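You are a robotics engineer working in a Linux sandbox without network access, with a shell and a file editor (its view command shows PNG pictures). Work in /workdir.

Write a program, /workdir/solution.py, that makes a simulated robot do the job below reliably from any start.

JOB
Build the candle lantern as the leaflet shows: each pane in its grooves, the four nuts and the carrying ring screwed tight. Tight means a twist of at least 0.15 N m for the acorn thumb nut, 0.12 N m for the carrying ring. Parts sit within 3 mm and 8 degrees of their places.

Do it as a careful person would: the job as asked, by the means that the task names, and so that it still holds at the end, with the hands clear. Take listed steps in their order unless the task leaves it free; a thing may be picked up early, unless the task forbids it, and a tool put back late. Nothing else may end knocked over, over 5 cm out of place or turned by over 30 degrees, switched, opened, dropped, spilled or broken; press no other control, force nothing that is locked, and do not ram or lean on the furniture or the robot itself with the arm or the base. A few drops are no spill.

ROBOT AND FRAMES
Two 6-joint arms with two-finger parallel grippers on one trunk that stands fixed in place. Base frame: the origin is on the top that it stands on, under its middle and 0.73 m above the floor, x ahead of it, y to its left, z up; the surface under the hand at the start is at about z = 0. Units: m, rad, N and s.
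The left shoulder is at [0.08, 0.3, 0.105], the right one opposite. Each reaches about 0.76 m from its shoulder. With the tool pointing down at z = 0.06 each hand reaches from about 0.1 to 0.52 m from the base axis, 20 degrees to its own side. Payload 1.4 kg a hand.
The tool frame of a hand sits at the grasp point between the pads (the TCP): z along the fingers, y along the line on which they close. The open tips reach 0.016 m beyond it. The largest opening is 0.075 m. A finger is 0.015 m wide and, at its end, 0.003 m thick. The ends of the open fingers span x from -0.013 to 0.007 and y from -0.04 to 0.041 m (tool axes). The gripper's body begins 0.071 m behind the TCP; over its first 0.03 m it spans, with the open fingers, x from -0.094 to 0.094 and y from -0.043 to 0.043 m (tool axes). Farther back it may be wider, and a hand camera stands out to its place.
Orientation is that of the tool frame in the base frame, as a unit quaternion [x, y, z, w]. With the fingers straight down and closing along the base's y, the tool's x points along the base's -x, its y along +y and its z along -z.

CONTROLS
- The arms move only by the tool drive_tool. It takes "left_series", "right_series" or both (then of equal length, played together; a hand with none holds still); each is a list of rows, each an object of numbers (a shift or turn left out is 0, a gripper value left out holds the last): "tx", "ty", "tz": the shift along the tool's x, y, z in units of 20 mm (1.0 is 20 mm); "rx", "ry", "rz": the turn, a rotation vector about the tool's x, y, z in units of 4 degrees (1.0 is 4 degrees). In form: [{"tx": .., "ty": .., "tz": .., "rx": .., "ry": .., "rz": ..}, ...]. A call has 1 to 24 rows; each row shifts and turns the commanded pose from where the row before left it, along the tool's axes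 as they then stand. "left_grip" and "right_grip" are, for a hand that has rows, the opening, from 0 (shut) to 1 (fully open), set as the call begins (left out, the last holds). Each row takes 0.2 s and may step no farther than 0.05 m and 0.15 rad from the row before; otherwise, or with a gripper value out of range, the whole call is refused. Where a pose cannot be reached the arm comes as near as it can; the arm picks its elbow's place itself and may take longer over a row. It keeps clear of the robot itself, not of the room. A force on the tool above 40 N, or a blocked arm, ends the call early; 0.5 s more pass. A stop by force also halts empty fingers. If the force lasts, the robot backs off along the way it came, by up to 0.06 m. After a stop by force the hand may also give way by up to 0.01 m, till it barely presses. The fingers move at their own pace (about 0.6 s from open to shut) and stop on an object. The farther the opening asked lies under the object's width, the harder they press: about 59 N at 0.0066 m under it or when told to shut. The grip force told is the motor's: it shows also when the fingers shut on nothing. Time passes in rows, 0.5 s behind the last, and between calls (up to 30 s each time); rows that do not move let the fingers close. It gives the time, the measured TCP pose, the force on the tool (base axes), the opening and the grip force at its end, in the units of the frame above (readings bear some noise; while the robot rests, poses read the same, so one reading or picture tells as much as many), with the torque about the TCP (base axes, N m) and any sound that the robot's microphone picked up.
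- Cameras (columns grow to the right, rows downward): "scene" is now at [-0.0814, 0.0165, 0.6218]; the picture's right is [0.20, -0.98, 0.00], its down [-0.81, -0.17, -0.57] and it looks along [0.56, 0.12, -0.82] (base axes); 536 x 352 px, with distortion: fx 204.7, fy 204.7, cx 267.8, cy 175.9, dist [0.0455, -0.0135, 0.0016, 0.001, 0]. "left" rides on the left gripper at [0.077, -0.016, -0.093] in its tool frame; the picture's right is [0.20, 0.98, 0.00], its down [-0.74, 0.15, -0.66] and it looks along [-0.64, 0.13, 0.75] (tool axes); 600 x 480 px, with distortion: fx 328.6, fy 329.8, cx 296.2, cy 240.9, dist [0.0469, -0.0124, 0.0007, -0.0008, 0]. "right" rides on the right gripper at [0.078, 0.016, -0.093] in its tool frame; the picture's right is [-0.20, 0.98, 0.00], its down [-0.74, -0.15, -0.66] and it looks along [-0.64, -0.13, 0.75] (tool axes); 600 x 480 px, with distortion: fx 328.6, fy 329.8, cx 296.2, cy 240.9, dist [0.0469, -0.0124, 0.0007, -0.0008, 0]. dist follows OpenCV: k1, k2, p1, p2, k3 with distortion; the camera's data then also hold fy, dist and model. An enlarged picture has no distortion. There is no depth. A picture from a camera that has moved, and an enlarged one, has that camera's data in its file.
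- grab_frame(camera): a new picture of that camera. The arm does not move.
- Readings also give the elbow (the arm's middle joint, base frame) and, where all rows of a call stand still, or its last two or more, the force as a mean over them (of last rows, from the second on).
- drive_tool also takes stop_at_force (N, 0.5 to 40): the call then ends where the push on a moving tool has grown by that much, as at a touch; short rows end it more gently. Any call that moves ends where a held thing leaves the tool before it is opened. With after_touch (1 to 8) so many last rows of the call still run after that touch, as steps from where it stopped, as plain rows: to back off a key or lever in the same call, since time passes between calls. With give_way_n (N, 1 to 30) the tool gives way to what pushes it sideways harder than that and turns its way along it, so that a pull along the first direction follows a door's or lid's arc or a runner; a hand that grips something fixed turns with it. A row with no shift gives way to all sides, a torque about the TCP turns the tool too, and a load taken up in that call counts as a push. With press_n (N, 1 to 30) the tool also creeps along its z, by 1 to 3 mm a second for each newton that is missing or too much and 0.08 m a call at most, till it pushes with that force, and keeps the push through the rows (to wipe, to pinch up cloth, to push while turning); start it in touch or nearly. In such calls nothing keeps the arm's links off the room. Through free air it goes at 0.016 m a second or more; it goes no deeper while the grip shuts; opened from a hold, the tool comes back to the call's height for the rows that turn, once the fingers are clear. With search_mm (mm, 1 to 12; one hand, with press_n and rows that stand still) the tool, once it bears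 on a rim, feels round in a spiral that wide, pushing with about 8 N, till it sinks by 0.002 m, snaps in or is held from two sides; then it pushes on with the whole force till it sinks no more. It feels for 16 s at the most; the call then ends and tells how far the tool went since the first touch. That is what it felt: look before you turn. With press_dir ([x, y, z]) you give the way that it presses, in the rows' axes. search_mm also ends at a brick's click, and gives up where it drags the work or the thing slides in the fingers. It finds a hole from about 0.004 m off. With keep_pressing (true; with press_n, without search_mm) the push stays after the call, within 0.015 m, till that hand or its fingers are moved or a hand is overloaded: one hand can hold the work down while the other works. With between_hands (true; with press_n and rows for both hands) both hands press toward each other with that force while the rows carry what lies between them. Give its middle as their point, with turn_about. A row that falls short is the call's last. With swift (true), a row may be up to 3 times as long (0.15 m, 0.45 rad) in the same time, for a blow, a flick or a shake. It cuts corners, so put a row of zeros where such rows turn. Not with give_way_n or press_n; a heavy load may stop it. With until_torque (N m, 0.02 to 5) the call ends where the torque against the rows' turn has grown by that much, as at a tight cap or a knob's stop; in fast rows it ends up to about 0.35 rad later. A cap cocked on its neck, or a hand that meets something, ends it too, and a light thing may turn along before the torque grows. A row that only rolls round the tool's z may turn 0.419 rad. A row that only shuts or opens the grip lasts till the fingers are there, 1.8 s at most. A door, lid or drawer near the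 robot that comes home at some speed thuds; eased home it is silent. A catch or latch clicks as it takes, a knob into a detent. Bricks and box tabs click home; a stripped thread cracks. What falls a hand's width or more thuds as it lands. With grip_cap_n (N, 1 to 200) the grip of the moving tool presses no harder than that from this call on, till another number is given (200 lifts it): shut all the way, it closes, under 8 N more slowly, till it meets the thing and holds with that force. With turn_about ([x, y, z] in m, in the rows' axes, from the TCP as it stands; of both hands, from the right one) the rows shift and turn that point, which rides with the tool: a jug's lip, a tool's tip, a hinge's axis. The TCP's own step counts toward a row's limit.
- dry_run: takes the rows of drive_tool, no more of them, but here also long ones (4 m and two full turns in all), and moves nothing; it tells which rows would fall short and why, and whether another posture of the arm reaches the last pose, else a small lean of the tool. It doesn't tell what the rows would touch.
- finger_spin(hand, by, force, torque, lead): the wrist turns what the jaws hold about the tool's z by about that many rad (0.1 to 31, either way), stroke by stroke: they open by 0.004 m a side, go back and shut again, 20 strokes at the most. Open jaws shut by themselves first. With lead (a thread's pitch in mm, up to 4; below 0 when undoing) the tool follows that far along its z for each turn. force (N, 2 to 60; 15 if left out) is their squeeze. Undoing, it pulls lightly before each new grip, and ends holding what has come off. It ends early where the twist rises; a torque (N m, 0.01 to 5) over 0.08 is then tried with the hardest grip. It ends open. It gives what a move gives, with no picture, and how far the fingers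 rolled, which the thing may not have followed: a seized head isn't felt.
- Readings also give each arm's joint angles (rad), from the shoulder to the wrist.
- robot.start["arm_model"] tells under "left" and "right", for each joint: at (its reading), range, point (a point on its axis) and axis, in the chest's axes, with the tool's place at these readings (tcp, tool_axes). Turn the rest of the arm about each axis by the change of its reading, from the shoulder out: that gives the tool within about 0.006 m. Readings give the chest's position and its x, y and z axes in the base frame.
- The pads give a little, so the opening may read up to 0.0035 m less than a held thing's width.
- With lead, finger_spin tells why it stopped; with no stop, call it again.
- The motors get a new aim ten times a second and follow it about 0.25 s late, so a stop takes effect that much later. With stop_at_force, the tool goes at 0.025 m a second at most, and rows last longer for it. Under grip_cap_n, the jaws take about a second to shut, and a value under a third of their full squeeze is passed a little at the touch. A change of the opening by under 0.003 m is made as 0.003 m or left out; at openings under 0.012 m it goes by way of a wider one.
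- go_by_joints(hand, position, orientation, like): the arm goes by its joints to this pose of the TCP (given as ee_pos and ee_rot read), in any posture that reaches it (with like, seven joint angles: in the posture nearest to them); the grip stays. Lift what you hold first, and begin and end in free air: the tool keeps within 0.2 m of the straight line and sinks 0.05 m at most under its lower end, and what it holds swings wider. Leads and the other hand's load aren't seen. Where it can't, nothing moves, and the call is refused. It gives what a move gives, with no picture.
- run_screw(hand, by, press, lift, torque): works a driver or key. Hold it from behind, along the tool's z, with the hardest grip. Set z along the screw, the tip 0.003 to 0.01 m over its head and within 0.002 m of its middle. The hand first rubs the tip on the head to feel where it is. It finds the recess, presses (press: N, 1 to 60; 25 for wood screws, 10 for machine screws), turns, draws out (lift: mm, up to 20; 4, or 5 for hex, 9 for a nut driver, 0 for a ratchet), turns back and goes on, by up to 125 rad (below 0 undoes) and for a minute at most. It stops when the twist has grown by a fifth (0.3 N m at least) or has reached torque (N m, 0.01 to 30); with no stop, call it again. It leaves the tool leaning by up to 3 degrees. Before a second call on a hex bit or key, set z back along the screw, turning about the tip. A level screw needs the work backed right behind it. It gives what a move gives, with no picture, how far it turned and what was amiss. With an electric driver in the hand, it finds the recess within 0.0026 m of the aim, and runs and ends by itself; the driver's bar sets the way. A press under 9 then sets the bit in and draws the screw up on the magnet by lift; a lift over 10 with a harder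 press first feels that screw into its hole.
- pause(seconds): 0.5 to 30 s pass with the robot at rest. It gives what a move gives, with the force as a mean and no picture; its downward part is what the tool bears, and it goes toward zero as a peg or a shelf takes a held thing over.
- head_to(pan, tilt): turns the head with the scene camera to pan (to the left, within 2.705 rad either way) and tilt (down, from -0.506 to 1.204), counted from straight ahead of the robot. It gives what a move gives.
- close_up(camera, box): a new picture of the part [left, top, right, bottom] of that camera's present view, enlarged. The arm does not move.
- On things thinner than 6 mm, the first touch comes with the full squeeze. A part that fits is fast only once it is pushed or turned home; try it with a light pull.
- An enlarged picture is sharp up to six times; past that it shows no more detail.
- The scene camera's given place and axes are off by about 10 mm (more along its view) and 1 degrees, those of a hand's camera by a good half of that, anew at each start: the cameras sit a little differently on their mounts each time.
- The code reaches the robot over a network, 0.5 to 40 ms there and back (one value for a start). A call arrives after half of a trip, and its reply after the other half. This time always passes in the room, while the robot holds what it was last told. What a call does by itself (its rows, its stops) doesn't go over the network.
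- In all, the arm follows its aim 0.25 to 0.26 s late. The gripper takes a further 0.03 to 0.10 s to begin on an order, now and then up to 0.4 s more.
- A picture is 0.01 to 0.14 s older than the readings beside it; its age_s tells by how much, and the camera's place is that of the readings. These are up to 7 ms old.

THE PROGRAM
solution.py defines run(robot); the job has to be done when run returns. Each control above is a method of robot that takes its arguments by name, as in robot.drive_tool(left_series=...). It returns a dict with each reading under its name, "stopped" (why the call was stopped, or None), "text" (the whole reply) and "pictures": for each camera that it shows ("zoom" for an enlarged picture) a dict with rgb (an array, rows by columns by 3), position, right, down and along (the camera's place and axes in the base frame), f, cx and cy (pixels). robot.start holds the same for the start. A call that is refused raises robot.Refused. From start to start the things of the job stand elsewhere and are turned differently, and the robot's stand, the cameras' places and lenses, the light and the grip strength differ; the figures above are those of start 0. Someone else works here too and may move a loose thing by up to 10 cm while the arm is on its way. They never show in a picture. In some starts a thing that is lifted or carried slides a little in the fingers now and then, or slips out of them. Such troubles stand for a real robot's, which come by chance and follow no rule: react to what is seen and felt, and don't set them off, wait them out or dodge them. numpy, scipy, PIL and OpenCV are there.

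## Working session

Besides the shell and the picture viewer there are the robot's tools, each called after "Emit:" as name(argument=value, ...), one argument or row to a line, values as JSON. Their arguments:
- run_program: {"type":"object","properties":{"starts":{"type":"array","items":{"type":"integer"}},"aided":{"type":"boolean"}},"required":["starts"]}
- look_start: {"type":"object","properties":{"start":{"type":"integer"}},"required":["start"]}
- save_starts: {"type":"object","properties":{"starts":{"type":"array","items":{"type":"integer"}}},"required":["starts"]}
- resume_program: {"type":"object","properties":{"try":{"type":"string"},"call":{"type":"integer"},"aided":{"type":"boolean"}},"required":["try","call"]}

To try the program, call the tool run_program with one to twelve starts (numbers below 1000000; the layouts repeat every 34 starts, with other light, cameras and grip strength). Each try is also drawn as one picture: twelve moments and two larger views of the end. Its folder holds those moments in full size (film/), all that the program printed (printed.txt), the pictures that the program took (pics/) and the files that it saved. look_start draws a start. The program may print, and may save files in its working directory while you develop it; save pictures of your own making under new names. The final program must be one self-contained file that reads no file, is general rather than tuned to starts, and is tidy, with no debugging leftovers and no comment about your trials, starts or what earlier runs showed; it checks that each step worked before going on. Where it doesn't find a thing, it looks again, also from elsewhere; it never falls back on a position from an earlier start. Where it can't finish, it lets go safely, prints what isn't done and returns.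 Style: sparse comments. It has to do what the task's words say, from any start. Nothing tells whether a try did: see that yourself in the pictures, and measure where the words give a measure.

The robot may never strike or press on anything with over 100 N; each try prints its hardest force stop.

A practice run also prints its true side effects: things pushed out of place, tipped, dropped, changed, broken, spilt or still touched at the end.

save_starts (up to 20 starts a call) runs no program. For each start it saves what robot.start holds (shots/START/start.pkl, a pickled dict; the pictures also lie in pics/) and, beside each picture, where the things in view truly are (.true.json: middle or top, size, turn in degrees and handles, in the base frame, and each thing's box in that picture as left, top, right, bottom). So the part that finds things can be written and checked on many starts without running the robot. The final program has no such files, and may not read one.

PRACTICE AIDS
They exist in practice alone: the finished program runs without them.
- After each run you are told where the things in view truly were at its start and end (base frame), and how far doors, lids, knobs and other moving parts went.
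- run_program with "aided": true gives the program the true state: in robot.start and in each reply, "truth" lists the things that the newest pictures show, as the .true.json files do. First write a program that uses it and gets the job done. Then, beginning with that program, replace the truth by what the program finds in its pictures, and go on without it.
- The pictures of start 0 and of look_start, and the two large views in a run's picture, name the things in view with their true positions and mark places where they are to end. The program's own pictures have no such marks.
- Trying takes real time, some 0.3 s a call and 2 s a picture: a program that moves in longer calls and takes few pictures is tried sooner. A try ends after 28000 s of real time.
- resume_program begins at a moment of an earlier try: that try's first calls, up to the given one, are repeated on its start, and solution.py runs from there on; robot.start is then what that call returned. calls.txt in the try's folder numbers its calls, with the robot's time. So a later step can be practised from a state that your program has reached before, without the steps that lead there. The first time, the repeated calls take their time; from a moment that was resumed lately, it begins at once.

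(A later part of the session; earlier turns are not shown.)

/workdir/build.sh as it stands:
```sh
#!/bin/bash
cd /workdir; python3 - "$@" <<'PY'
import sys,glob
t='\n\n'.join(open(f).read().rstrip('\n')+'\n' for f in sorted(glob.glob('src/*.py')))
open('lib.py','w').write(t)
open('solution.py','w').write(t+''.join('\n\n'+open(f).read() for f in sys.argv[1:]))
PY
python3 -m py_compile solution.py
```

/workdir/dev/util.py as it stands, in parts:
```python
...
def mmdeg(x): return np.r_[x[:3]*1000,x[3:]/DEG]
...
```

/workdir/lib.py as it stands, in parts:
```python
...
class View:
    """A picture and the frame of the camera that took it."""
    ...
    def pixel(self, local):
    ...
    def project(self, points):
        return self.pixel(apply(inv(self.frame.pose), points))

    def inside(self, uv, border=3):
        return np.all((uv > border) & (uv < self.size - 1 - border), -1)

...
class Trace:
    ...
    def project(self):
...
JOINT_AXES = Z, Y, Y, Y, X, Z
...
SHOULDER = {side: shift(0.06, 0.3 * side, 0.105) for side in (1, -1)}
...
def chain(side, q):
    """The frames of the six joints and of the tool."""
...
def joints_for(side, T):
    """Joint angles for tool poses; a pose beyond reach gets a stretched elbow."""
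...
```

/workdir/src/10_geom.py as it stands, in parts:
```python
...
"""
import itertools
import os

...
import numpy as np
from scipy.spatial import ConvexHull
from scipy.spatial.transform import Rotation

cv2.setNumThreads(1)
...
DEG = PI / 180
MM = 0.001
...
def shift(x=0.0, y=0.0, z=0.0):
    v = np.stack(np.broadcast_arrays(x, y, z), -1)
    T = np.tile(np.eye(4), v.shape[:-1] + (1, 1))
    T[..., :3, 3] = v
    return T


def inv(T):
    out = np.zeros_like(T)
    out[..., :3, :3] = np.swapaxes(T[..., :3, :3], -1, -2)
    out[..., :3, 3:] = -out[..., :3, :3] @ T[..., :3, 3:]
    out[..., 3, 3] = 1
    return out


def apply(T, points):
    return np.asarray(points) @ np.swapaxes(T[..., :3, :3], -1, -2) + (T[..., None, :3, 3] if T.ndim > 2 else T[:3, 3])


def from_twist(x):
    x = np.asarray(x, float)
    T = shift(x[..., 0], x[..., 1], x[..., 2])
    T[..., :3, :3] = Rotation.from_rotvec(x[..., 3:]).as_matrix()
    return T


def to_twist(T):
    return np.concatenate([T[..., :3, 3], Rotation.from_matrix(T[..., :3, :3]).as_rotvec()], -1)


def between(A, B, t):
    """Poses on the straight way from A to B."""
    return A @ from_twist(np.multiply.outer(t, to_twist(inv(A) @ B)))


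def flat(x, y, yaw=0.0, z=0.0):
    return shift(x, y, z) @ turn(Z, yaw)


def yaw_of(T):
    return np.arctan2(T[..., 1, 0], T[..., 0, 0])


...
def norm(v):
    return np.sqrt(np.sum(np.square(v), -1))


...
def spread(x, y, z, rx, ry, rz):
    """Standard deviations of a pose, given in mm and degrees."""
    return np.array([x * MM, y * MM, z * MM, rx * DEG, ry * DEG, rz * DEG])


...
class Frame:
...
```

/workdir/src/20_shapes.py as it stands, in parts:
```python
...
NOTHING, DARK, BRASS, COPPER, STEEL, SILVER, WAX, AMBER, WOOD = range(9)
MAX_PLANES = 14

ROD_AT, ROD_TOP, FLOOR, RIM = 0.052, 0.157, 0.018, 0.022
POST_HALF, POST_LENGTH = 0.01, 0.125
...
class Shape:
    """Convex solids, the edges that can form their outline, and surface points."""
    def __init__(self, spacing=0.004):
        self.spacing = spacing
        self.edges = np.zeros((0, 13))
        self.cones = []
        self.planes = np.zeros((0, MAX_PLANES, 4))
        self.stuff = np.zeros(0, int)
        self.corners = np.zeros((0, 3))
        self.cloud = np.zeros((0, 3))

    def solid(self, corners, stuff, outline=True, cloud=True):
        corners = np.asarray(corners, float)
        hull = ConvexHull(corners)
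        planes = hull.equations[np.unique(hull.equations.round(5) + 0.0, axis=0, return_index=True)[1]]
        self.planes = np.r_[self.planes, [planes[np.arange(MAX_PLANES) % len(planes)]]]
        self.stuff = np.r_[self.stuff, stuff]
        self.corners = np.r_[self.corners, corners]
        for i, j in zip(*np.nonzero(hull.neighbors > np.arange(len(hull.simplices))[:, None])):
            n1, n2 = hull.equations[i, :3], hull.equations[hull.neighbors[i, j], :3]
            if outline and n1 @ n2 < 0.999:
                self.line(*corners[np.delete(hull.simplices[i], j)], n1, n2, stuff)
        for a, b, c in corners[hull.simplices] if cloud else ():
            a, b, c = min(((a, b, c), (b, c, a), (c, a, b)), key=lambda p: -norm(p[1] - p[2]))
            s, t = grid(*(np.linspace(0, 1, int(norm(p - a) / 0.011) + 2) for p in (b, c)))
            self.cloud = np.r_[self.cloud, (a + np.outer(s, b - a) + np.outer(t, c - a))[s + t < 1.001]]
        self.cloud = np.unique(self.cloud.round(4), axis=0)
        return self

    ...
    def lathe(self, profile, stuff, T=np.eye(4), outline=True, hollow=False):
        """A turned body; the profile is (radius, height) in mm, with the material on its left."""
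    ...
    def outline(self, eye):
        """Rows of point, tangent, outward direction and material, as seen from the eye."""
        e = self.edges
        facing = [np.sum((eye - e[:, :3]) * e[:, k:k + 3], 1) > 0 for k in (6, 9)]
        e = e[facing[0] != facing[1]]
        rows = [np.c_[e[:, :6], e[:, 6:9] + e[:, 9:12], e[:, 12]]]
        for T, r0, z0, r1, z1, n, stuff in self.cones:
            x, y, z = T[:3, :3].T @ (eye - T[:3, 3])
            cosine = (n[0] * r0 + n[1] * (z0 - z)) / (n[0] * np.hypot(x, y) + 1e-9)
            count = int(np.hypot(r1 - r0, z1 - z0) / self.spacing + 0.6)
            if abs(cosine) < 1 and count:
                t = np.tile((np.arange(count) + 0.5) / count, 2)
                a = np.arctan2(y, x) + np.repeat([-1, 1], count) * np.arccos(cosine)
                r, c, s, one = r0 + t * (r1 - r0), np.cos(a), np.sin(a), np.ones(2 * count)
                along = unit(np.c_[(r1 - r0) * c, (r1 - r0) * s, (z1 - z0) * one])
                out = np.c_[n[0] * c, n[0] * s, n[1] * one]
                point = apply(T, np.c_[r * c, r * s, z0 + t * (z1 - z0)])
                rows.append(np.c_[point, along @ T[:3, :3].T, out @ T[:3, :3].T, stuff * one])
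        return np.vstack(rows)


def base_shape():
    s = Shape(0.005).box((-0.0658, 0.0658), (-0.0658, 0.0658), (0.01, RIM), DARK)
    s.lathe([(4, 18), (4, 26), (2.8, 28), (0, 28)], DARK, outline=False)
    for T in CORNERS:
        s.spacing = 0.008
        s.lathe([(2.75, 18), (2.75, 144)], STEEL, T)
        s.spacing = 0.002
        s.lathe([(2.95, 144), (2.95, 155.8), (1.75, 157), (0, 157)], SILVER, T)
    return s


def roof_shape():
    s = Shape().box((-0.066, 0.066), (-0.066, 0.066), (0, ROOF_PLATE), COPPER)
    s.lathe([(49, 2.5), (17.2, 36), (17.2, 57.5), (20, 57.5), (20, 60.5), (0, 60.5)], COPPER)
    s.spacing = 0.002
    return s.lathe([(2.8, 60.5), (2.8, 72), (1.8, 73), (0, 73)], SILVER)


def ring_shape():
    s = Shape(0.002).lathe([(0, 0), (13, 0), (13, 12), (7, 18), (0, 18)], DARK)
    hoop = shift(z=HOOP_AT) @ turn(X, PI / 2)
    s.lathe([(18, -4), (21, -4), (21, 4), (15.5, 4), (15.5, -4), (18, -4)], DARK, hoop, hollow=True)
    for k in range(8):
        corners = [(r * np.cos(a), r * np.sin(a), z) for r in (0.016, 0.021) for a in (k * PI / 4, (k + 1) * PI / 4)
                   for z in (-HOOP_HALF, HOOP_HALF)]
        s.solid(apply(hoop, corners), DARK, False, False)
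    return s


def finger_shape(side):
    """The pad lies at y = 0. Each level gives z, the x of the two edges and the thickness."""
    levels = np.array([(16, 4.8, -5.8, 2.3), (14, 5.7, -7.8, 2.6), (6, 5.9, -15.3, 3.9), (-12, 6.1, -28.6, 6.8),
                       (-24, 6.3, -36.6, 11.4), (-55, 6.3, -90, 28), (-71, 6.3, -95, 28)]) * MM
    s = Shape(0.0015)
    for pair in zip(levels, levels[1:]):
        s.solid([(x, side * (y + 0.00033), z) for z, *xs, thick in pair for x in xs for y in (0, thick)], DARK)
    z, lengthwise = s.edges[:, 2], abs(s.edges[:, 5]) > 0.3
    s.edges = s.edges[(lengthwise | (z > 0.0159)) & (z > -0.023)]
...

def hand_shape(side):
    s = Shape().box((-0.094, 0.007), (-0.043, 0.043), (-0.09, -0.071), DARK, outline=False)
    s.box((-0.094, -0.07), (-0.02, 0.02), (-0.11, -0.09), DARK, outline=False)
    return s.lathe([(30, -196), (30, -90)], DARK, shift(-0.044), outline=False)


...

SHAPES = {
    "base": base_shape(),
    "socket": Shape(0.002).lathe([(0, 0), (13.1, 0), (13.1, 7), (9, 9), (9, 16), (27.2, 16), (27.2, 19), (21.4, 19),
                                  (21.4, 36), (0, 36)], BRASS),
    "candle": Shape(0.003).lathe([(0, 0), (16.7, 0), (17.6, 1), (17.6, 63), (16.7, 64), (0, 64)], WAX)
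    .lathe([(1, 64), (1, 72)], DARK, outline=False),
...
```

View /tmp/a.png

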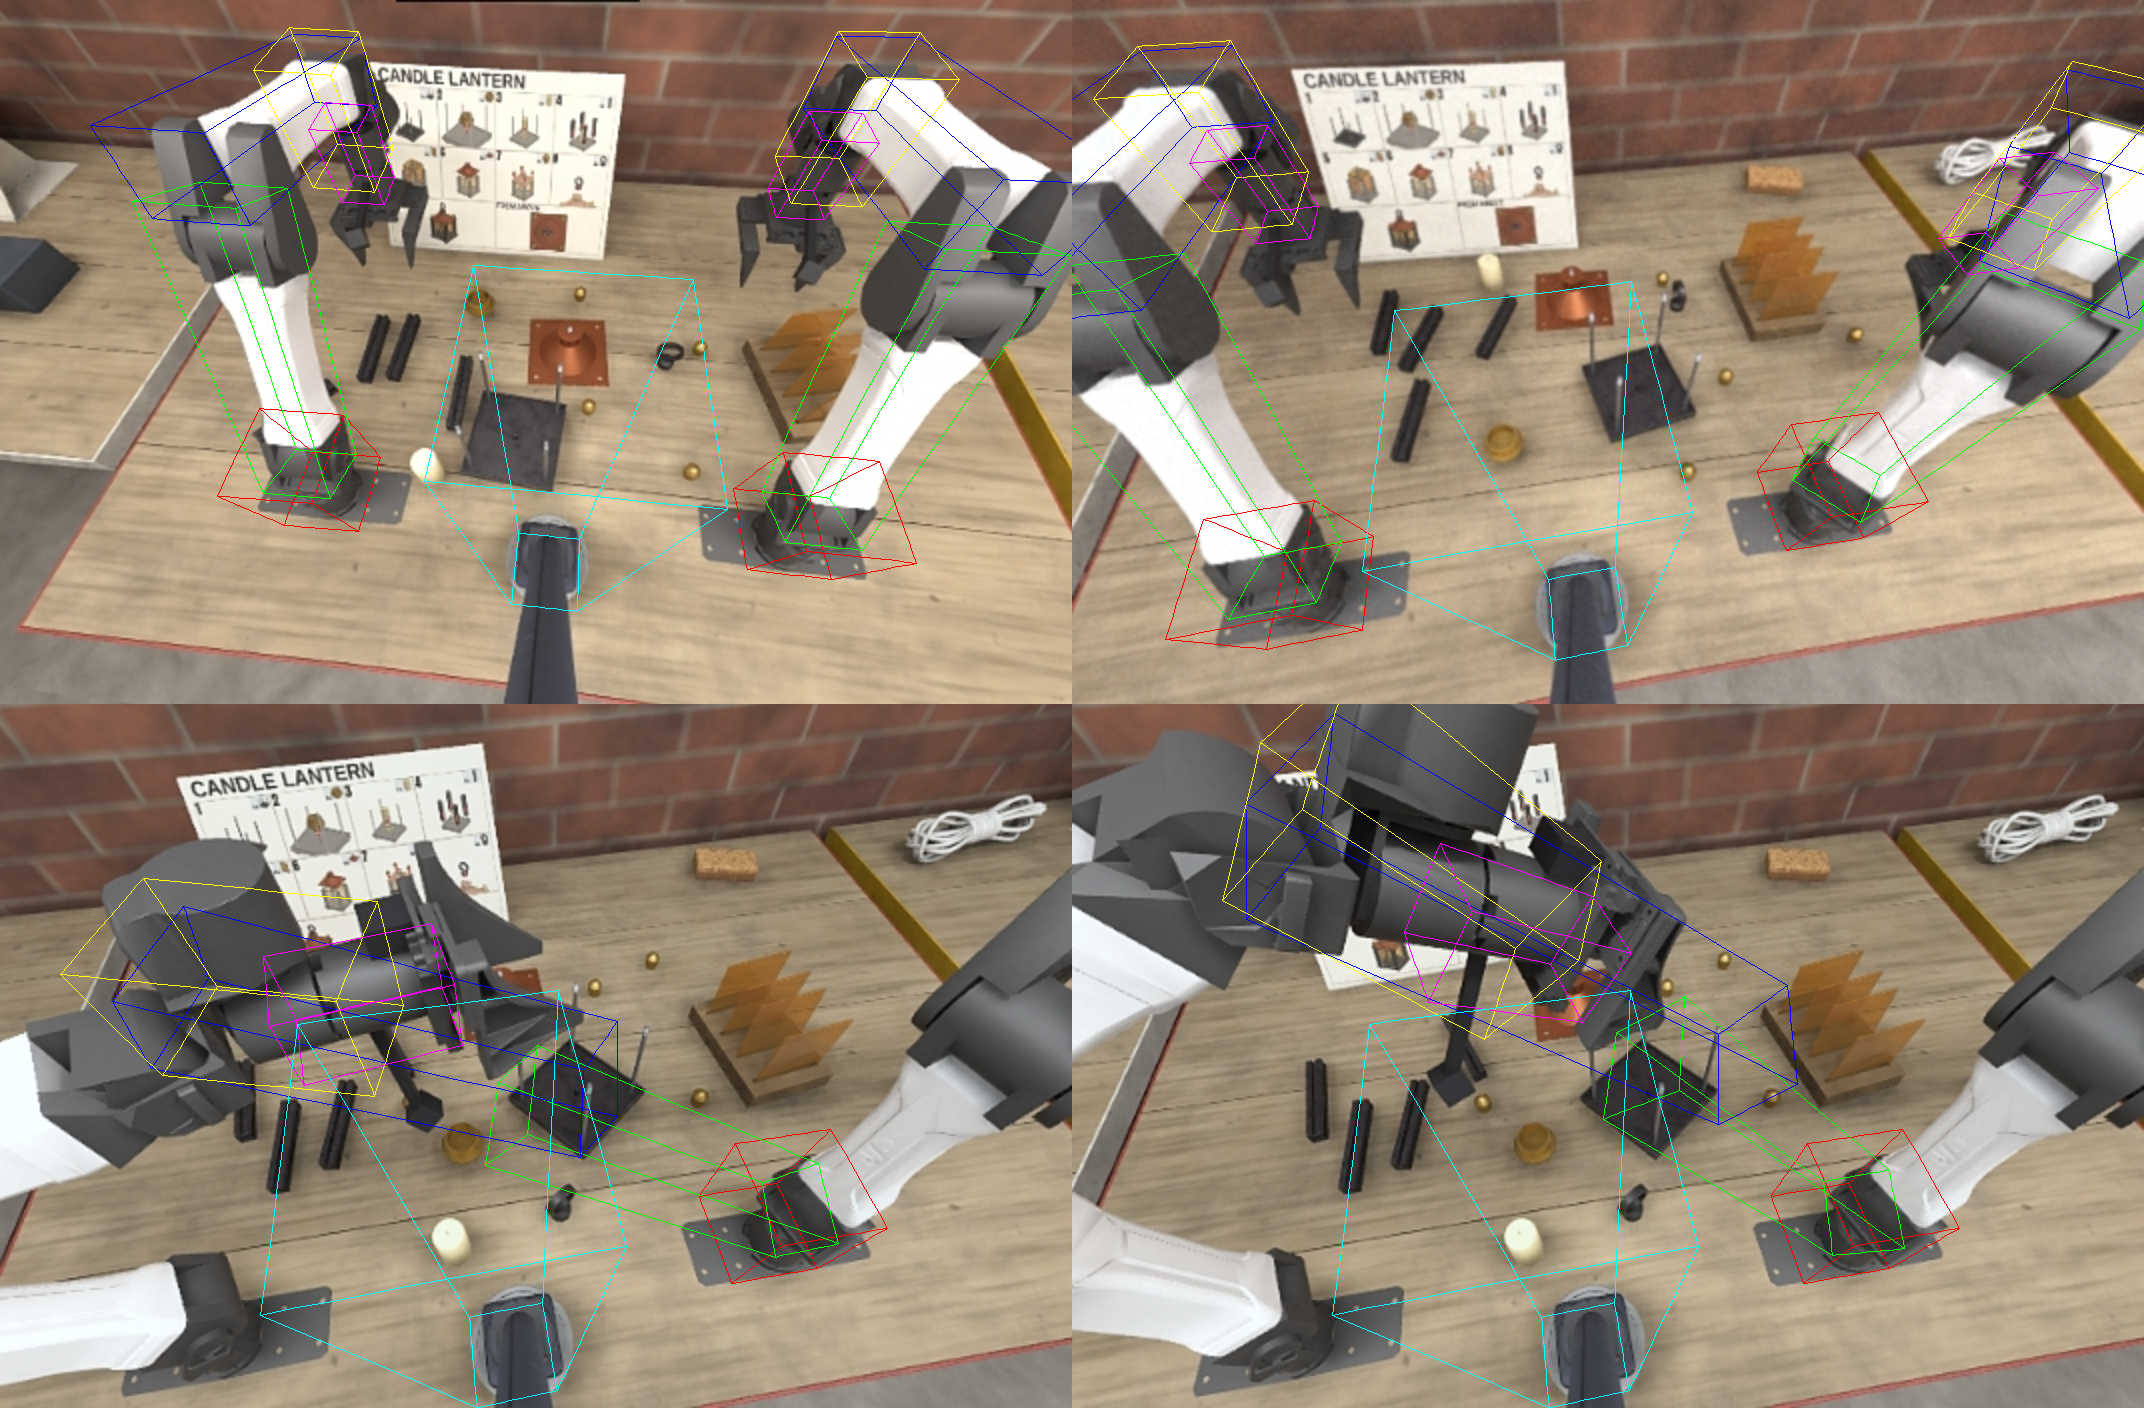

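```bash
cd /workdir; python3 -c "import numpy,scipy,cv2,sys;print(numpy.__version__,scipy.__version__,cv2.__version__,sys.version)"; python3 - <<'EOF'
s=open('src/10_geom.py').read()
s=s.replace("from scipy.spatial import ConvexHull\n","from scipy.spatial import ConvexHull\nfrom scipy.spatial.distance import cdist\n")
s=s.replace("import itertools\n","import functools\nimport itertools\n")
open('src/10_geom.py','w').write(s)
s=open('src/20_shapes.py').read()
s=s.replace("MAX_PLANES = 14\n","MAX_PLANES = 14\nFAR = 0.025\n")
s=s.replace("        self.corners = np.zeros((0, 3))\n","        self.hulls = []\n").replace("        self.corners = np.r_[self.corners, corners]\n","        self.hulls.append(corners)\n")
s=s.replace('''        return np.vstack(rows)

''','''        return np.vstack(rows)

    @functools.cached_property
    def corners(self):
        points = np.vstack(self.hulls)
        return points[ConvexHull(points).vertices]

    @functools.cached_property
    def field(self):
        low, high = self.corners.min(0) - FAR - 0.003, self.corners.max(0) + FAR + 0.003
        cell = (np.prod(high - low) / 4e5) ** (1 / 3)
        x, y, z = np.meshgrid(*(np.arange(a, b + cell, cell, np.float32) for a, b in zip(low, high)),
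                              indexing="ij", sparse=True)
        values = FAR
        for planes in self.planes.astype(np.float32):
            heights = (a * x + b * y + (c * z + d) for a, b, c, d in np.unique(planes, axis=0))
            values = np.minimum(values, functools.reduce(np.maximum, heights))
        return low, cell, values.astype(np.float16)

    def distance(self, points):
        low, cell, values = self.field
        index = np.clip(np.rint((points - low) / cell).astype(np.int32), 0, np.array(values.shape, np.int32) - 1)
        return values[index[..., 0], index[..., 1], index[..., 2]].astype(float)

    def nearest(self, poses, points):
        """For each pose of the shape, its distance from the points, up to FAR."""
        centre = (self.corners.min(0) + self.corners.max(0)) / 2
        radius = norm(self.corners - centre).max() + FAR
        out = np.full(len(poses), FAR)
        for first in range(0, len(poses), 150):
            T = poses[first:first + 150]
            centres = T[:, :3, :3] @ centre + T[:, :3, 3]
            near = points[np.all((points > centres.min(0) - radius) & (points < centres.max(0) + radius), 1)]
            i, j = np.nonzero(cdist(centres, near, "sqeuclidean") < radius ** 2)
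            if len(i):
                local = np.einsum("kji,kj->ki", T[i, :3, :3], near[j] - T[i, :3, 3])
                starts = np.flatnonzero(np.diff(i, prepend=-1))
                out[first + i[starts]] = np.minimum.reduceat(self.distance(local), starts)
        return out

''',1)
a=s.index("def hand_shape");b=s.index("SHAPES = {")
s=s[:a]+'''def plain(*boxes):
    s = Shape()
    for box in boxes:
        s.box(*(np.array(box).reshape(3, 2) * MM), DARK, outline=False)
    return s


def strut(s, a, b, half):
    corners = [np.add(end, d) for end in (a, b) for d in itertools.product((-half, half), repeat=3)]
    return s.solid(corners, DARK, outline=False)


def hand_shape(side):
    s = plain((-94, 7, -43, 43, -90, -71), (-94, -70, -20, 20, -110, -90))
    s.lathe([(30, -196), (30, -90)], DARK, shift(-0.044), outline=False)
    camera = 0.083, -0.017 * side, -0.104
    return strut(strut(s, camera, camera, 0.016), (-0.02, 0, -0.118), (0.07, -0.015 * side, -0.108), 0.005)


FINGERS = {side: finger_shape(side) for side in (1, -1)}
HANDS = {side: hand_shape(side) for side in (1, -1)}
ARM_LINKS = {1: plain((-32, 32, -38, 38, -32, 298)),
             2: plain((-90, -30, -36, 36, -20, 277), (-60, 34, -48, 48, -34, 34)),
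             3: plain((-35, 35, -40, 40, -35, 40), (-90, 40, -35, 35, 40, 108))}
PEDESTAL = plain((-45, 50, -48, 48, -105, 35))
MAST = strut(Shape(), (-0.012, 0, 0.01), (-0.13, 0, 0.62), 0.04)
'''+s[b:]
open('src/20_shapes.py','w').write(s)
EOF
cat > src/40_arm.py <<'EOF'
# -------------------------------------------------------------------- arms

OPEN = 0.075
ROW_KEYS, ROW_UNITS = ("tx", "ty", "tz", "rx", "ry", "rz"), spread(20, 20, 20, 4, 4, 4)
# Standard deviations of joint offsets, joint give under weight, the shoulder's place and the camera's mount.
ARM_ERRORS = np.r_[spread(1, 1, 1, 1, 1, 1)[3] * np.array([0.7, 0.7, 0.7, 2.5, 2.5, 2.5]),
                   0, 0.002, 0.003, 0.012, 0.02, 0, spread(2, 2, 1.5, 0.4, 0.6, 0.3), spread(3.5, 3.5, 7, 0.5, 0.5, 0.5)]
MASSES = (1, 0.9, (0, 0, 0.13)), (2, 0.9, (-0.05, 0, 0.13)), (3, 0.75, (0, 0, 0.07)), (5, 0.7, (0, 0, 0.07))


class Dropped(Trouble):
    """The held part has left the fingers."""


class Camera:
    def __init__(self, robot, name, frame):
        self.robot, self.name, self.frame = robot, name, frame
        self.whole = View(robot.start["pictures"][name], frame)
        self.told = self.whole.told

    def sees(self, points, border=3):
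        local = apply(inv(self.frame.pose), points)
        return (local[..., 2] > 0.03) & self.whole.inside(self.whole.pixel(local), border)

    def take(self, box=None):
        if box is None:
            picture = self.robot.grab_frame(camera=self.name)["pictures"][self.name]
        else:
            picture = self.robot.close_up(camera=self.name, box=[int(b) for b in box])["pictures"]["zoom"]
        view = View(picture, self.frame)
        self.told = view.told
        return view

    def look(self, points=None):
        """A picture, enlarged as far as these points allow."""
        seen = () if points is None else points[self.sees(points, -20)]
        if len(seen) < 2:
            return self.take()
        uv, size = self.whole.project(seen), self.whole.size
        share = max(((np.ptp(uv, axis=0) * 1.1 + 16) / size).max(), 1 / 6)
        if share > 0.8:
            return self.take()
        corner = np.clip((uv.min(0) + uv.max(0) - share * size) / 2, 0, size * (1 - share))
        return self.take(np.r_[corner, corner + share * size])


class Arm:
    """One arm. Poses are true ones as far as known; joint angles are those of the motors."""

    def __init__(self, robot, name, side):
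        self.robot, self.name, self.side = robot, name, side
        self.errors = np.zeros(len(ARM_ERRORS))
        self.hand = Frame(name + " hand", shape=HANDS[side])
        self.fingers = [Frame("finger", parent=self.hand, shape=FINGERS[s]) for s in (1, -1)]
        self.links = [Frame("link", shape=shape) for shape in ARM_LINKS.values()]
        self.pedestal = Frame("pedestal", SHOULDER[side], shape=PEDESTAL)
        self.bodies = [self.hand, *self.fingers, *self.links]
        self.grasp = Frame("grasp", parent=self.hand)
        self.camera = Camera(robot, name, Frame(name + " camera", parent=self.hand))
        self.load = None
        self.fix = np.eye(4)
        self.read(robot.start)
        self.mount = inv(chain(side, self.q)[-1]) @ self.camera.told
        self.camera.frame.T = self.mount
        self.aim, self.lag = self.q, np.zeros(6)

    def bend(self, q, errors):
        frames, torque = chain(self.side, q), np.zeros(np.shape(q))
        for link, mass, centre in MASSES:
            point = frames[link][..., :3, :3] @ centre + frames[link][..., :3, 3]
            for k in range(1, link + 1):
                lever, axis = point - frames[k][..., :3, 3], frames[k][..., :3, JOINT_AXES[k]]
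                torque[..., k] += 9.8 * mass * (lever[..., 0] * axis[..., 1] - lever[..., 1] * axis[..., 0])
        return errors[..., :6] + errors[..., 6:12] * torque

    def seat(self, errors):
        return SHOULDER[self.side] @ from_twist(errors[..., 12:18]) @ inv(SHOULDER[self.side])

    def frames(self, q, errors=None):
        errors = self.errors if errors is None else errors
        seat = self.seat(errors)
        return [seat @ T for T in chain(self.side, q + self.bend(q, errors))]

    def joints(self, poses):
        true = joints_for(self.side, inv(self.seat(self.errors)) @ poses)
        return true - self.bend(true - self.errors[:6], self.errors)

    def update(self, q):
        self.q = q
        frames = self.frames(q)
        self.hand.T = self.fix @ frames[-1]
        for link, k in zip(self.links, ARM_LINKS):
            link.T = frames[k]

    def read(self, reply):
        pose = shift(*reply[self.name + "_ee_pos"])
        pose[:3, :3] = Rotation.from_quat(reply[self.name + "_ee_rot"]).as_matrix()
        self.update(joints_for(self.side, pose))
        self.gap = reply[self.name + "_finger_gap"]
        self.force = np.array(reply[self.name + "_ft_force"])
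        self.torque = np.array(reply[self.name + "_ft_torque"])
        for finger, side in zip(self.fingers, (1, -1)):
            finger.T = shift(y=side * self.gap / 2)

    def look(self, points=None):
        view = self.camera.look(points)
        self.update(joints_for(self.side, view.told @ inv(self.mount)))
        return view

    def trust(self):
        """Keeps what a fit found for the hand's pose, until the arm travels on."""
        self.fix = self.hand.T @ inv(self.frames(self.q)[-1])

    def send(self, path, gap=None, **options):
        """Plays one row for each set of joint angles; tells whether the call was stopped."""
        for first in range(0, len(path), 24):
            part = path[first:first + 24]
            poses = chain(self.side, np.r_[[self.aim], part])[-1]
            steps = to_twist(inv(poses[:-1]) @ poses[1:]) / ROW_UNITS
            options[self.name + "_series"] = [dict(zip(ROW_KEYS, row.tolist())) for row in steps]
            if gap is not None:
                options[self.name + "_grip"] = float(np.clip(gap / OPEN, 0, 1))
            reply = self.robot.drive_tool(**options)
            self.read(reply)
            self.aim = part[-1]
            if reply["stopped"] or "out of reach" in reply["text"]:
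                self.aim = self.q
                return reply["stopped"] or "out of reach"
        return None

    def play(self, path, pace=1.0, **options):
        """Follows a dense joint path with a soft start and end."""
        path = np.r_[[self.aim], path]
        poses = chain(self.side, path)[-1]
        steps = to_twist(inv(poses[:-1]) @ poses[1:])
        length = np.max([norm(steps[:, :3]) / 0.045, norm(steps[:, 3:]) / 0.135, abs(np.diff(path, axis=0)).max(1) / 0.2], 0)
        length = np.r_[0, np.cumsum(length / pace + 1e-9)]
        count = int(length[-1] + min(1.5, 2 * length[-1])) + 1
        share = np.minimum(1, (np.minimum(np.arange(count), np.arange(count)[::-1]) + 1) / 2.6)
        while share.max() / share.sum() * length[-1] > 1:
            share = np.insert(share, len(share) // 2, 1)
        at = np.cumsum(share) / share.sum() * length[-1]
        return self.send(np.column_stack([np.interp(at, length, column) for column in path.T]), **options)

    def follow(self, poses, pace=0.3, **options):
        return self.play(self.joints(inv(self.fix) @ poses) + self.lag, pace, **options)

    def glide(self, goal, pace=0.3, **options):
        """Moves the tool straight to the goal."""
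        start = self.fix @ self.frames(self.aim - self.lag)[-1]
        return self.follow(between(start, goal, np.linspace(0, 1, 21)[1:]), pace, **options)

    def settle(self, goal, within=0.0006, tries=4):
        """Makes up for friction and sag in free air."""
        q = self.joints(inv(self.fix) @ goal)
        for _ in range(tries):
            miss = to_twist(inv(goal) @ self.hand.pose)
            if norm(miss[:3]) + 0.08 * norm(miss[3:]) < within:
                break
            self.lag = np.clip(self.aim - self.q, -0.06, 0.06)
            self.play([q + self.lag], 0.3)

    def grip(self, gap, force=200, rows=4):
        self.send(np.tile(self.aim, (rows, 1)), gap, grip_cap_n=force)

    def clearance(self, q, points, gap=None, load=None):
        """How far the arm keeps from the points, the table and itself; load is a shape and its pose in the hand."""
        frames = self.frames(q)
        hand, gap = frames[-1], self.gap if gap is None else gap
        ends = [(hand, self.hand.shape, 0.002)]
        ends += [(hand @ shift(y=side * gap / 2), FINGERS[side], 0) for side in (1, -1)]
        if load is not None:
            ends.append((hand @ load[1], load[0], 0))
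        with_pedestal = np.r_[points, apply(self.pedestal.pose, PEDESTAL.cloud)]
        room = [shape.nearest(frames[k], points) - 0.008 for k, shape in ARM_LINKS.items()]
        room = [np.min(room, 0) * FAR / (FAR - 0.008)]
        for T, shape, margin in ends:
            corners = apply(T, shape.corners)
            room += [shape.nearest(T, with_pedestal) - margin, corners[..., 2].min(1) - margin,
                     ARM_LINKS[1].distance(apply(inv(frames[1]), corners)).min(1)]
        room += [apply(frames[k], ARM_LINKS[k].corners)[..., 2].min(1) - 0.02 for k in (2, 3)]
        return np.min(room, 0)


class Calibration:
    """Finds the errors of the arms and of the scene camera from sightings of the base."""

    def __init__(self, arms, head, base):
        self.arms, self.head, self.base = arms, head, base
        self.sightings, self.mounts = [], []
        self.places = []
        self.head_error = np.zeros(6)
        self.base_moved()

    def base_moved(self):
        self.places.append(np.r_[self.base.T[:2, 3], yaw_of(self.base.T)])

    @staticmethod
    def weight(information, floor):
        return np.linalg.cholesky(np.linalg.inv(np.linalg.inv(information + np.eye(6)) + np.diag(floor ** 2))).T

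    def add_mount(self, arm, information):
        self.mounts.append((arm, arm.camera.frame.T, self.weight(information, spread(0.2, 0.2, 0.5, 0.1, 0.1, 0.1))))

    def add(self, arm, information):
        """Notes where a camera (the scene's without an arm) was fitted to be, relative to the base."""
        camera = arm.camera if arm else self.head
        self.sightings.append((arm, arm.q if arm else None, len(self.places) - 1, inv(self.base.pose) @ camera.frame.pose,
                               self.weight(information, spread(0.4, 0.4, 0.5, 0.08, 0.08, 0.08))))

    def split(self, x):
        n = len(ARM_ERRORS)
        return {arm: x[..., k * n:k * n + n] for k, arm in enumerate(self.arms)}, x[..., 2 * n:2 * n + 6], x[..., 2 * n + 6:]

    def misses(self, x):
        errors, head, places = self.split(x)
        bases = flat(places[:, 0::3], places[:, 1::3], places[:, 2::3])
        out = []
        for owner in (*self.arms, None):
            some = [s for s in self.sightings if s[0] is owner]
            if not some:
                continue
            _, q, place, seen, weight = map(np.array, zip(*some))
            if owner:
                e = errors[owner]
                camera = owner.frames(q, e[:, None])[-1] @ (owner.mount @ from_twist(e[:, 18:]))[:, None]
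            else:
                camera = (self.head.told @ from_twist(head))[:, None]
            out.append((weight @ to_twist(inv(bases[:, place] @ seen) @ camera)[..., None])[..., 0])
        for arm, seen, weight in self.mounts:
            out.append((to_twist(inv(seen) @ arm.mount @ from_twist(errors[arm][:, 18:])) @ weight.T)[:, None])
        return np.concatenate(out, 1)

    def solve(self):
        sigma = np.r_[ARM_ERRORS, ARM_ERRORS, spread(6, 6, 12, 0.8, 0.8, 0.8), np.tile([0.05, 0.05, 0.3], len(self.places))]
        x = np.concatenate([arm.errors for arm in self.arms] + [self.head_error] + self.places)
        mean = np.r_[np.zeros(len(x) - 3 * len(self.places)), np.ravel(self.places)]
        for tolerance in (100, 20, 5, 4):
            misses = self.misses(x + np.r_[np.zeros((1, len(x))), np.diag(sigma * 1e-3)])
            trust = 1 / np.sqrt(1 + np.sum(misses[0] ** 2, 1, keepdims=True) / tolerance ** 2)
            J = ((misses[1:] - misses[0]) * trust * 1e3).reshape(len(x), -1)
            gradient = J @ (misses[0] * trust).ravel() + (x - mean) / np.maximum(sigma, 1e-9)
            x = x - sigma * np.linalg.solve(J @ J.T + np.eye(len(x)), gradient)
        errors, self.head_error, places = self.split(x)
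        self.places = list(places.reshape(-1, 3))
        self.base.T = flat(*self.places[-1])
        self.head.frame.T = self.head.told @ from_twist(self.head_error)
        for arm in self.arms:
            arm.errors, arm.fix = errors[arm], np.eye(4)
            arm.camera.frame.T = arm.mount @ from_twist(arm.errors[18:])
            arm.update(arm.q)
        return norm(misses[0])
EOF
sed -i 's/^ARM_ERRORS = np.r_\[spread(1, 1, 1, 1, 1, 1)\[3\] \* np.array(\[0.7, 0.7, 0.7, 2.5, 2.5, 2.5\]),/ARM_ERRORS = np.r_[DEG * np.array([0.7, 0.7, 0.7, 2.5, 2.5, 2.5]),/' src/40_arm.py; ./build.sh; cd dev; cat > t2.py <<'EOF'
from util import *
import time
class R: pass
out=pickle.load(open('/tmp/cal.pkl','rb'))
for d in('006_start6','006_start1'):
    r=R();r.start=pickle.load(open(f'/workdir/runs/{d}/poses.pkl','rb'))[1]
    arms=[Arm(r,'left',1),Arm(r,'right',-1)];head=Camera(r,'scene',Frame('head'));D=[o for o in out if o['d']==d and o['Q']>.7];base=Frame('base',D[0]['base'].copy());B=base.T
    c=Calibration(arms,head,base)
    for a in arms:
        E=[o for o in D if o['sg']==a.side];a.camera.frame.T=E[0]['Mf'];c.add_mount(a,E[0]['Af']);a.camera.frame.T=np.eye(4)
        for o in E: a.q=joints_for(a.side,o['told']@inv(a.mount));a.hand.T=o['cam'];c.add(a,o['A'])
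    t=time.time();m=c.solve();print(time.time()-t,np.sort(m)[[5,len(m)//2,-5,-1]],mmdeg(to_twist(inv(B)@base.T)))
    for a in arms: print(a.errors[:6]/DEG,a.errors[6:12]/DEG,mmdeg(a.errors[12:18]),mmdeg(a.errors[18:]))
a=arms[0]
for q in([2.2,.3,1.3,1.0,0,0],[2.2,.3,1.2,.9,0,0],[2.2,.2,1.3,1.,0,0]): print(chain(1,np.array(q))[-1][:3,3])
q=np.random.uniform(-1,1,(1000,6))*.5+[-.7,.3,1.3,.8,0,0];P=apply(B,SHAPES['base'].cloud)
for k in range(2): t=time.time();c=a.clearance(q,P);print(time.time()-t,len(P),(c<0).mean())
print(abs(a.joints(a.frames(q)[-1])-q).max(1).round(4)[:20]*1000,{k:len(s.cloud) for k,s in SHAPES.items()},len(MAST.cloud),[len(b.shape.cloud) for b in a.bodies])
EOF
python3 t2.py
```

```text
2.3.5 1.16.1 4.12.0 3.13.15 (main, Aug  5 2026, 12:25:43) [GCC 15.3.0]Traceback (most recent call last):
  File "/workdir/dev/t2.py", line 7, in <module>
    arms=[Arm(r,'left',1),Arm(r,'right',-1)];head=Camera(r,'scene',Frame('head'));D=[o for o in out if o['d']==d and o['Q']>.7];base=Frame('base',D[0]['base'].copy());B=base.T
          ~~~^^^^^^^^^^^^
  File "/workdir/lib.py", line 724, in __init__
    self.camera = Camera(robot, name, Frame(name + " camera", parent=self.hand))
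                  ~~~~~~^^^^^^^^^^^^^^^^^^^^^^^^^^^^^^^^^^^^^^^^^^^^^^^^^^^^^^^^
  File "/workdir/lib.py", line 683, in __init__
    self.whole = View(robot.start["pictures"][name], frame)
                      ~~~~~~~~~~~^^^^^^^^^^^^
KeyError: 'pictures'
```

```bash
cd /workdir/dev; sed -i "s#{d}/poses.pkl','rb'))\[1\]#{d}/log.pkl','rb'))[1]#" t2.py; python3 t2.py; wc -l ../lib.py ../src/*
```

```text
  917 ../lib.py
  139 ../src/10_geom.py
  222 ../src/20_shapes.py
  258 ../src/30_vision.py
   38 ../src/35_kin.py
  252 ../src/40_arm.py
 1826 totalTraceback (most recent call last):
  File "/workdir/dev/t2.py", line 12, in <module>
    t=time.time();m=c.solve();print(time.time()-t,np.sort(m)[[5,len(m)//2,-5,-1]],mmdeg(to_twist(inv(B)@base.T)))
                    ~~~~~~~^^
  File "/workdir/lib.py", line 904, in solve
    misses = self.misses(x + np.r_[np.zeros((1, len(x))), np.diag(sigma * 1e-3)])
  File "/workdir/lib.py", line 891, in misses
    camera = owner.frames(q, e[:, None])[-1] @ (owner.mount @ from_twist(e[:, 18:]))[:, None]
             ~~~~~~~~~~~~^^^^^^^^^^^^^^^
  File "/workdir/lib.py", line 746, in frames
    seat = self.seat(errors)
  File "/workdir/lib.py", line 742, in seat
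    return SHOULDER[self.side] @ from_twist(errors[..., 12:18]) @ inv(SHOULDER[self.side])
                                 ~~~~~~~~~~^^^^^^^^^^^^^^^^^^^^
  File "/workdir/lib.py", line 66, in from_twist
    T[..., :3, :3] = Rotation.from_rotvec(x[..., 3:]).as_matrix()
                     ~~~~~~~~~~~~~~~~~~~~^^^^^^^^^^^^
  File "scipy/spatial/transform/_rotation.pyx", line 1280, in scipy.spatial.transform._rotation.Rotation.from_rotvec
ValueError: Expected `rot_vec` to have shape (3,) or (N, 3), got (58, 1, 3)
```

```bash
cd /workdir; python3 - <<'EOF'
s=open('src/10_geom.py').read()
s=s.replace("Rotation.from_rotvec(x[..., 3:]).as_matrix()","Rotation.from_rotvec(x[..., 3:].reshape(-1, 3)).as_matrix().reshape(x.shape[:-1] + (3, 3))")
s=s.replace("    return np.concatenate([T[..., :3, 3], Rotation.from_matrix(T[..., :3, :3]).as_rotvec()], -1)","    turns = Rotation.from_matrix(T[..., :3, :3].reshape(-1, 3, 3)).as_rotvec()\n    return np.concatenate([T[..., :3, 3], turns.reshape(T.shape[:-2] + (3,))], -1)")
open('src/10_geom.py','w').write(s)
EOF
./build.sh; cd dev; python3 t2.py
```

```text
0.024687528610229492 [0.83 1.66 2.49 3.32] [-4.18  3.58  0.    0.    0.   -1.81]
[-1.83  0.41 -0.49 -2.75 -2.28 -2.1 ] [0.   0.04 0.02 0.38 1.69 0.  ] [-2.65  1.15  0.84 -0.18 -0.79 -0.34] [-1.25  5.85  1.62  0.42 -0.46 -0.45]
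[-1.56  0.46 -0.21  1.17 -0.81 -0.03] [0.   0.08 0.17 0.07 1.08 0.  ] [ 2.65 -1.14 -0.55 -0.16 -1.25 -0.29] [ 0.02 -0.37 -5.67 -0.7  -0.13 -0.12]
0.026705503463745117 [0.68 1.68 2.77 4.67] [ 2.14  1.52  0.    0.    0.   -0.06]
[-0.48  0.13 -0.33 -0.75 -0.35  2.34] [ 0.    0.01  0.06 -0.04  0.23  0.  ] [-0.79  0.77  0.24  0.64 -0.47 -0.09] [ 0.76 -2.13 -5.7  -0.28 -0.01  0.08]
[-0.54  0.27 -0.12  0.36 -0.78 -3.06] [0.   0.03 0.04 0.21 0.43 0.  ] [ 0.79 -0.77  0.03 -0.48 -0.68 -0.1 ] [-2.35  0.1  10.9   0.1   0.04  0.01]
[-0.19  0.65  0.18]
[-0.22  0.68  0.23]
[-0.19  0.64  0.22]
0.08408522605895996 719 0.196
0.04156160354614258 719 0.196
[0. 0. 0. 0. 0. 0. 0. 0. 0. 0. 0. 0. 0. 0. 0. 0. 0. 0. 0. 0.] {'base': 719, 'socket': 213, 'candle': 202, 'post': 106, 'pane': 260, 'rack': 516, 'roof': 649, 'nut': 77, 'ring': 166} 2974 [747, 267, 267, 866, 1230, 760]
```

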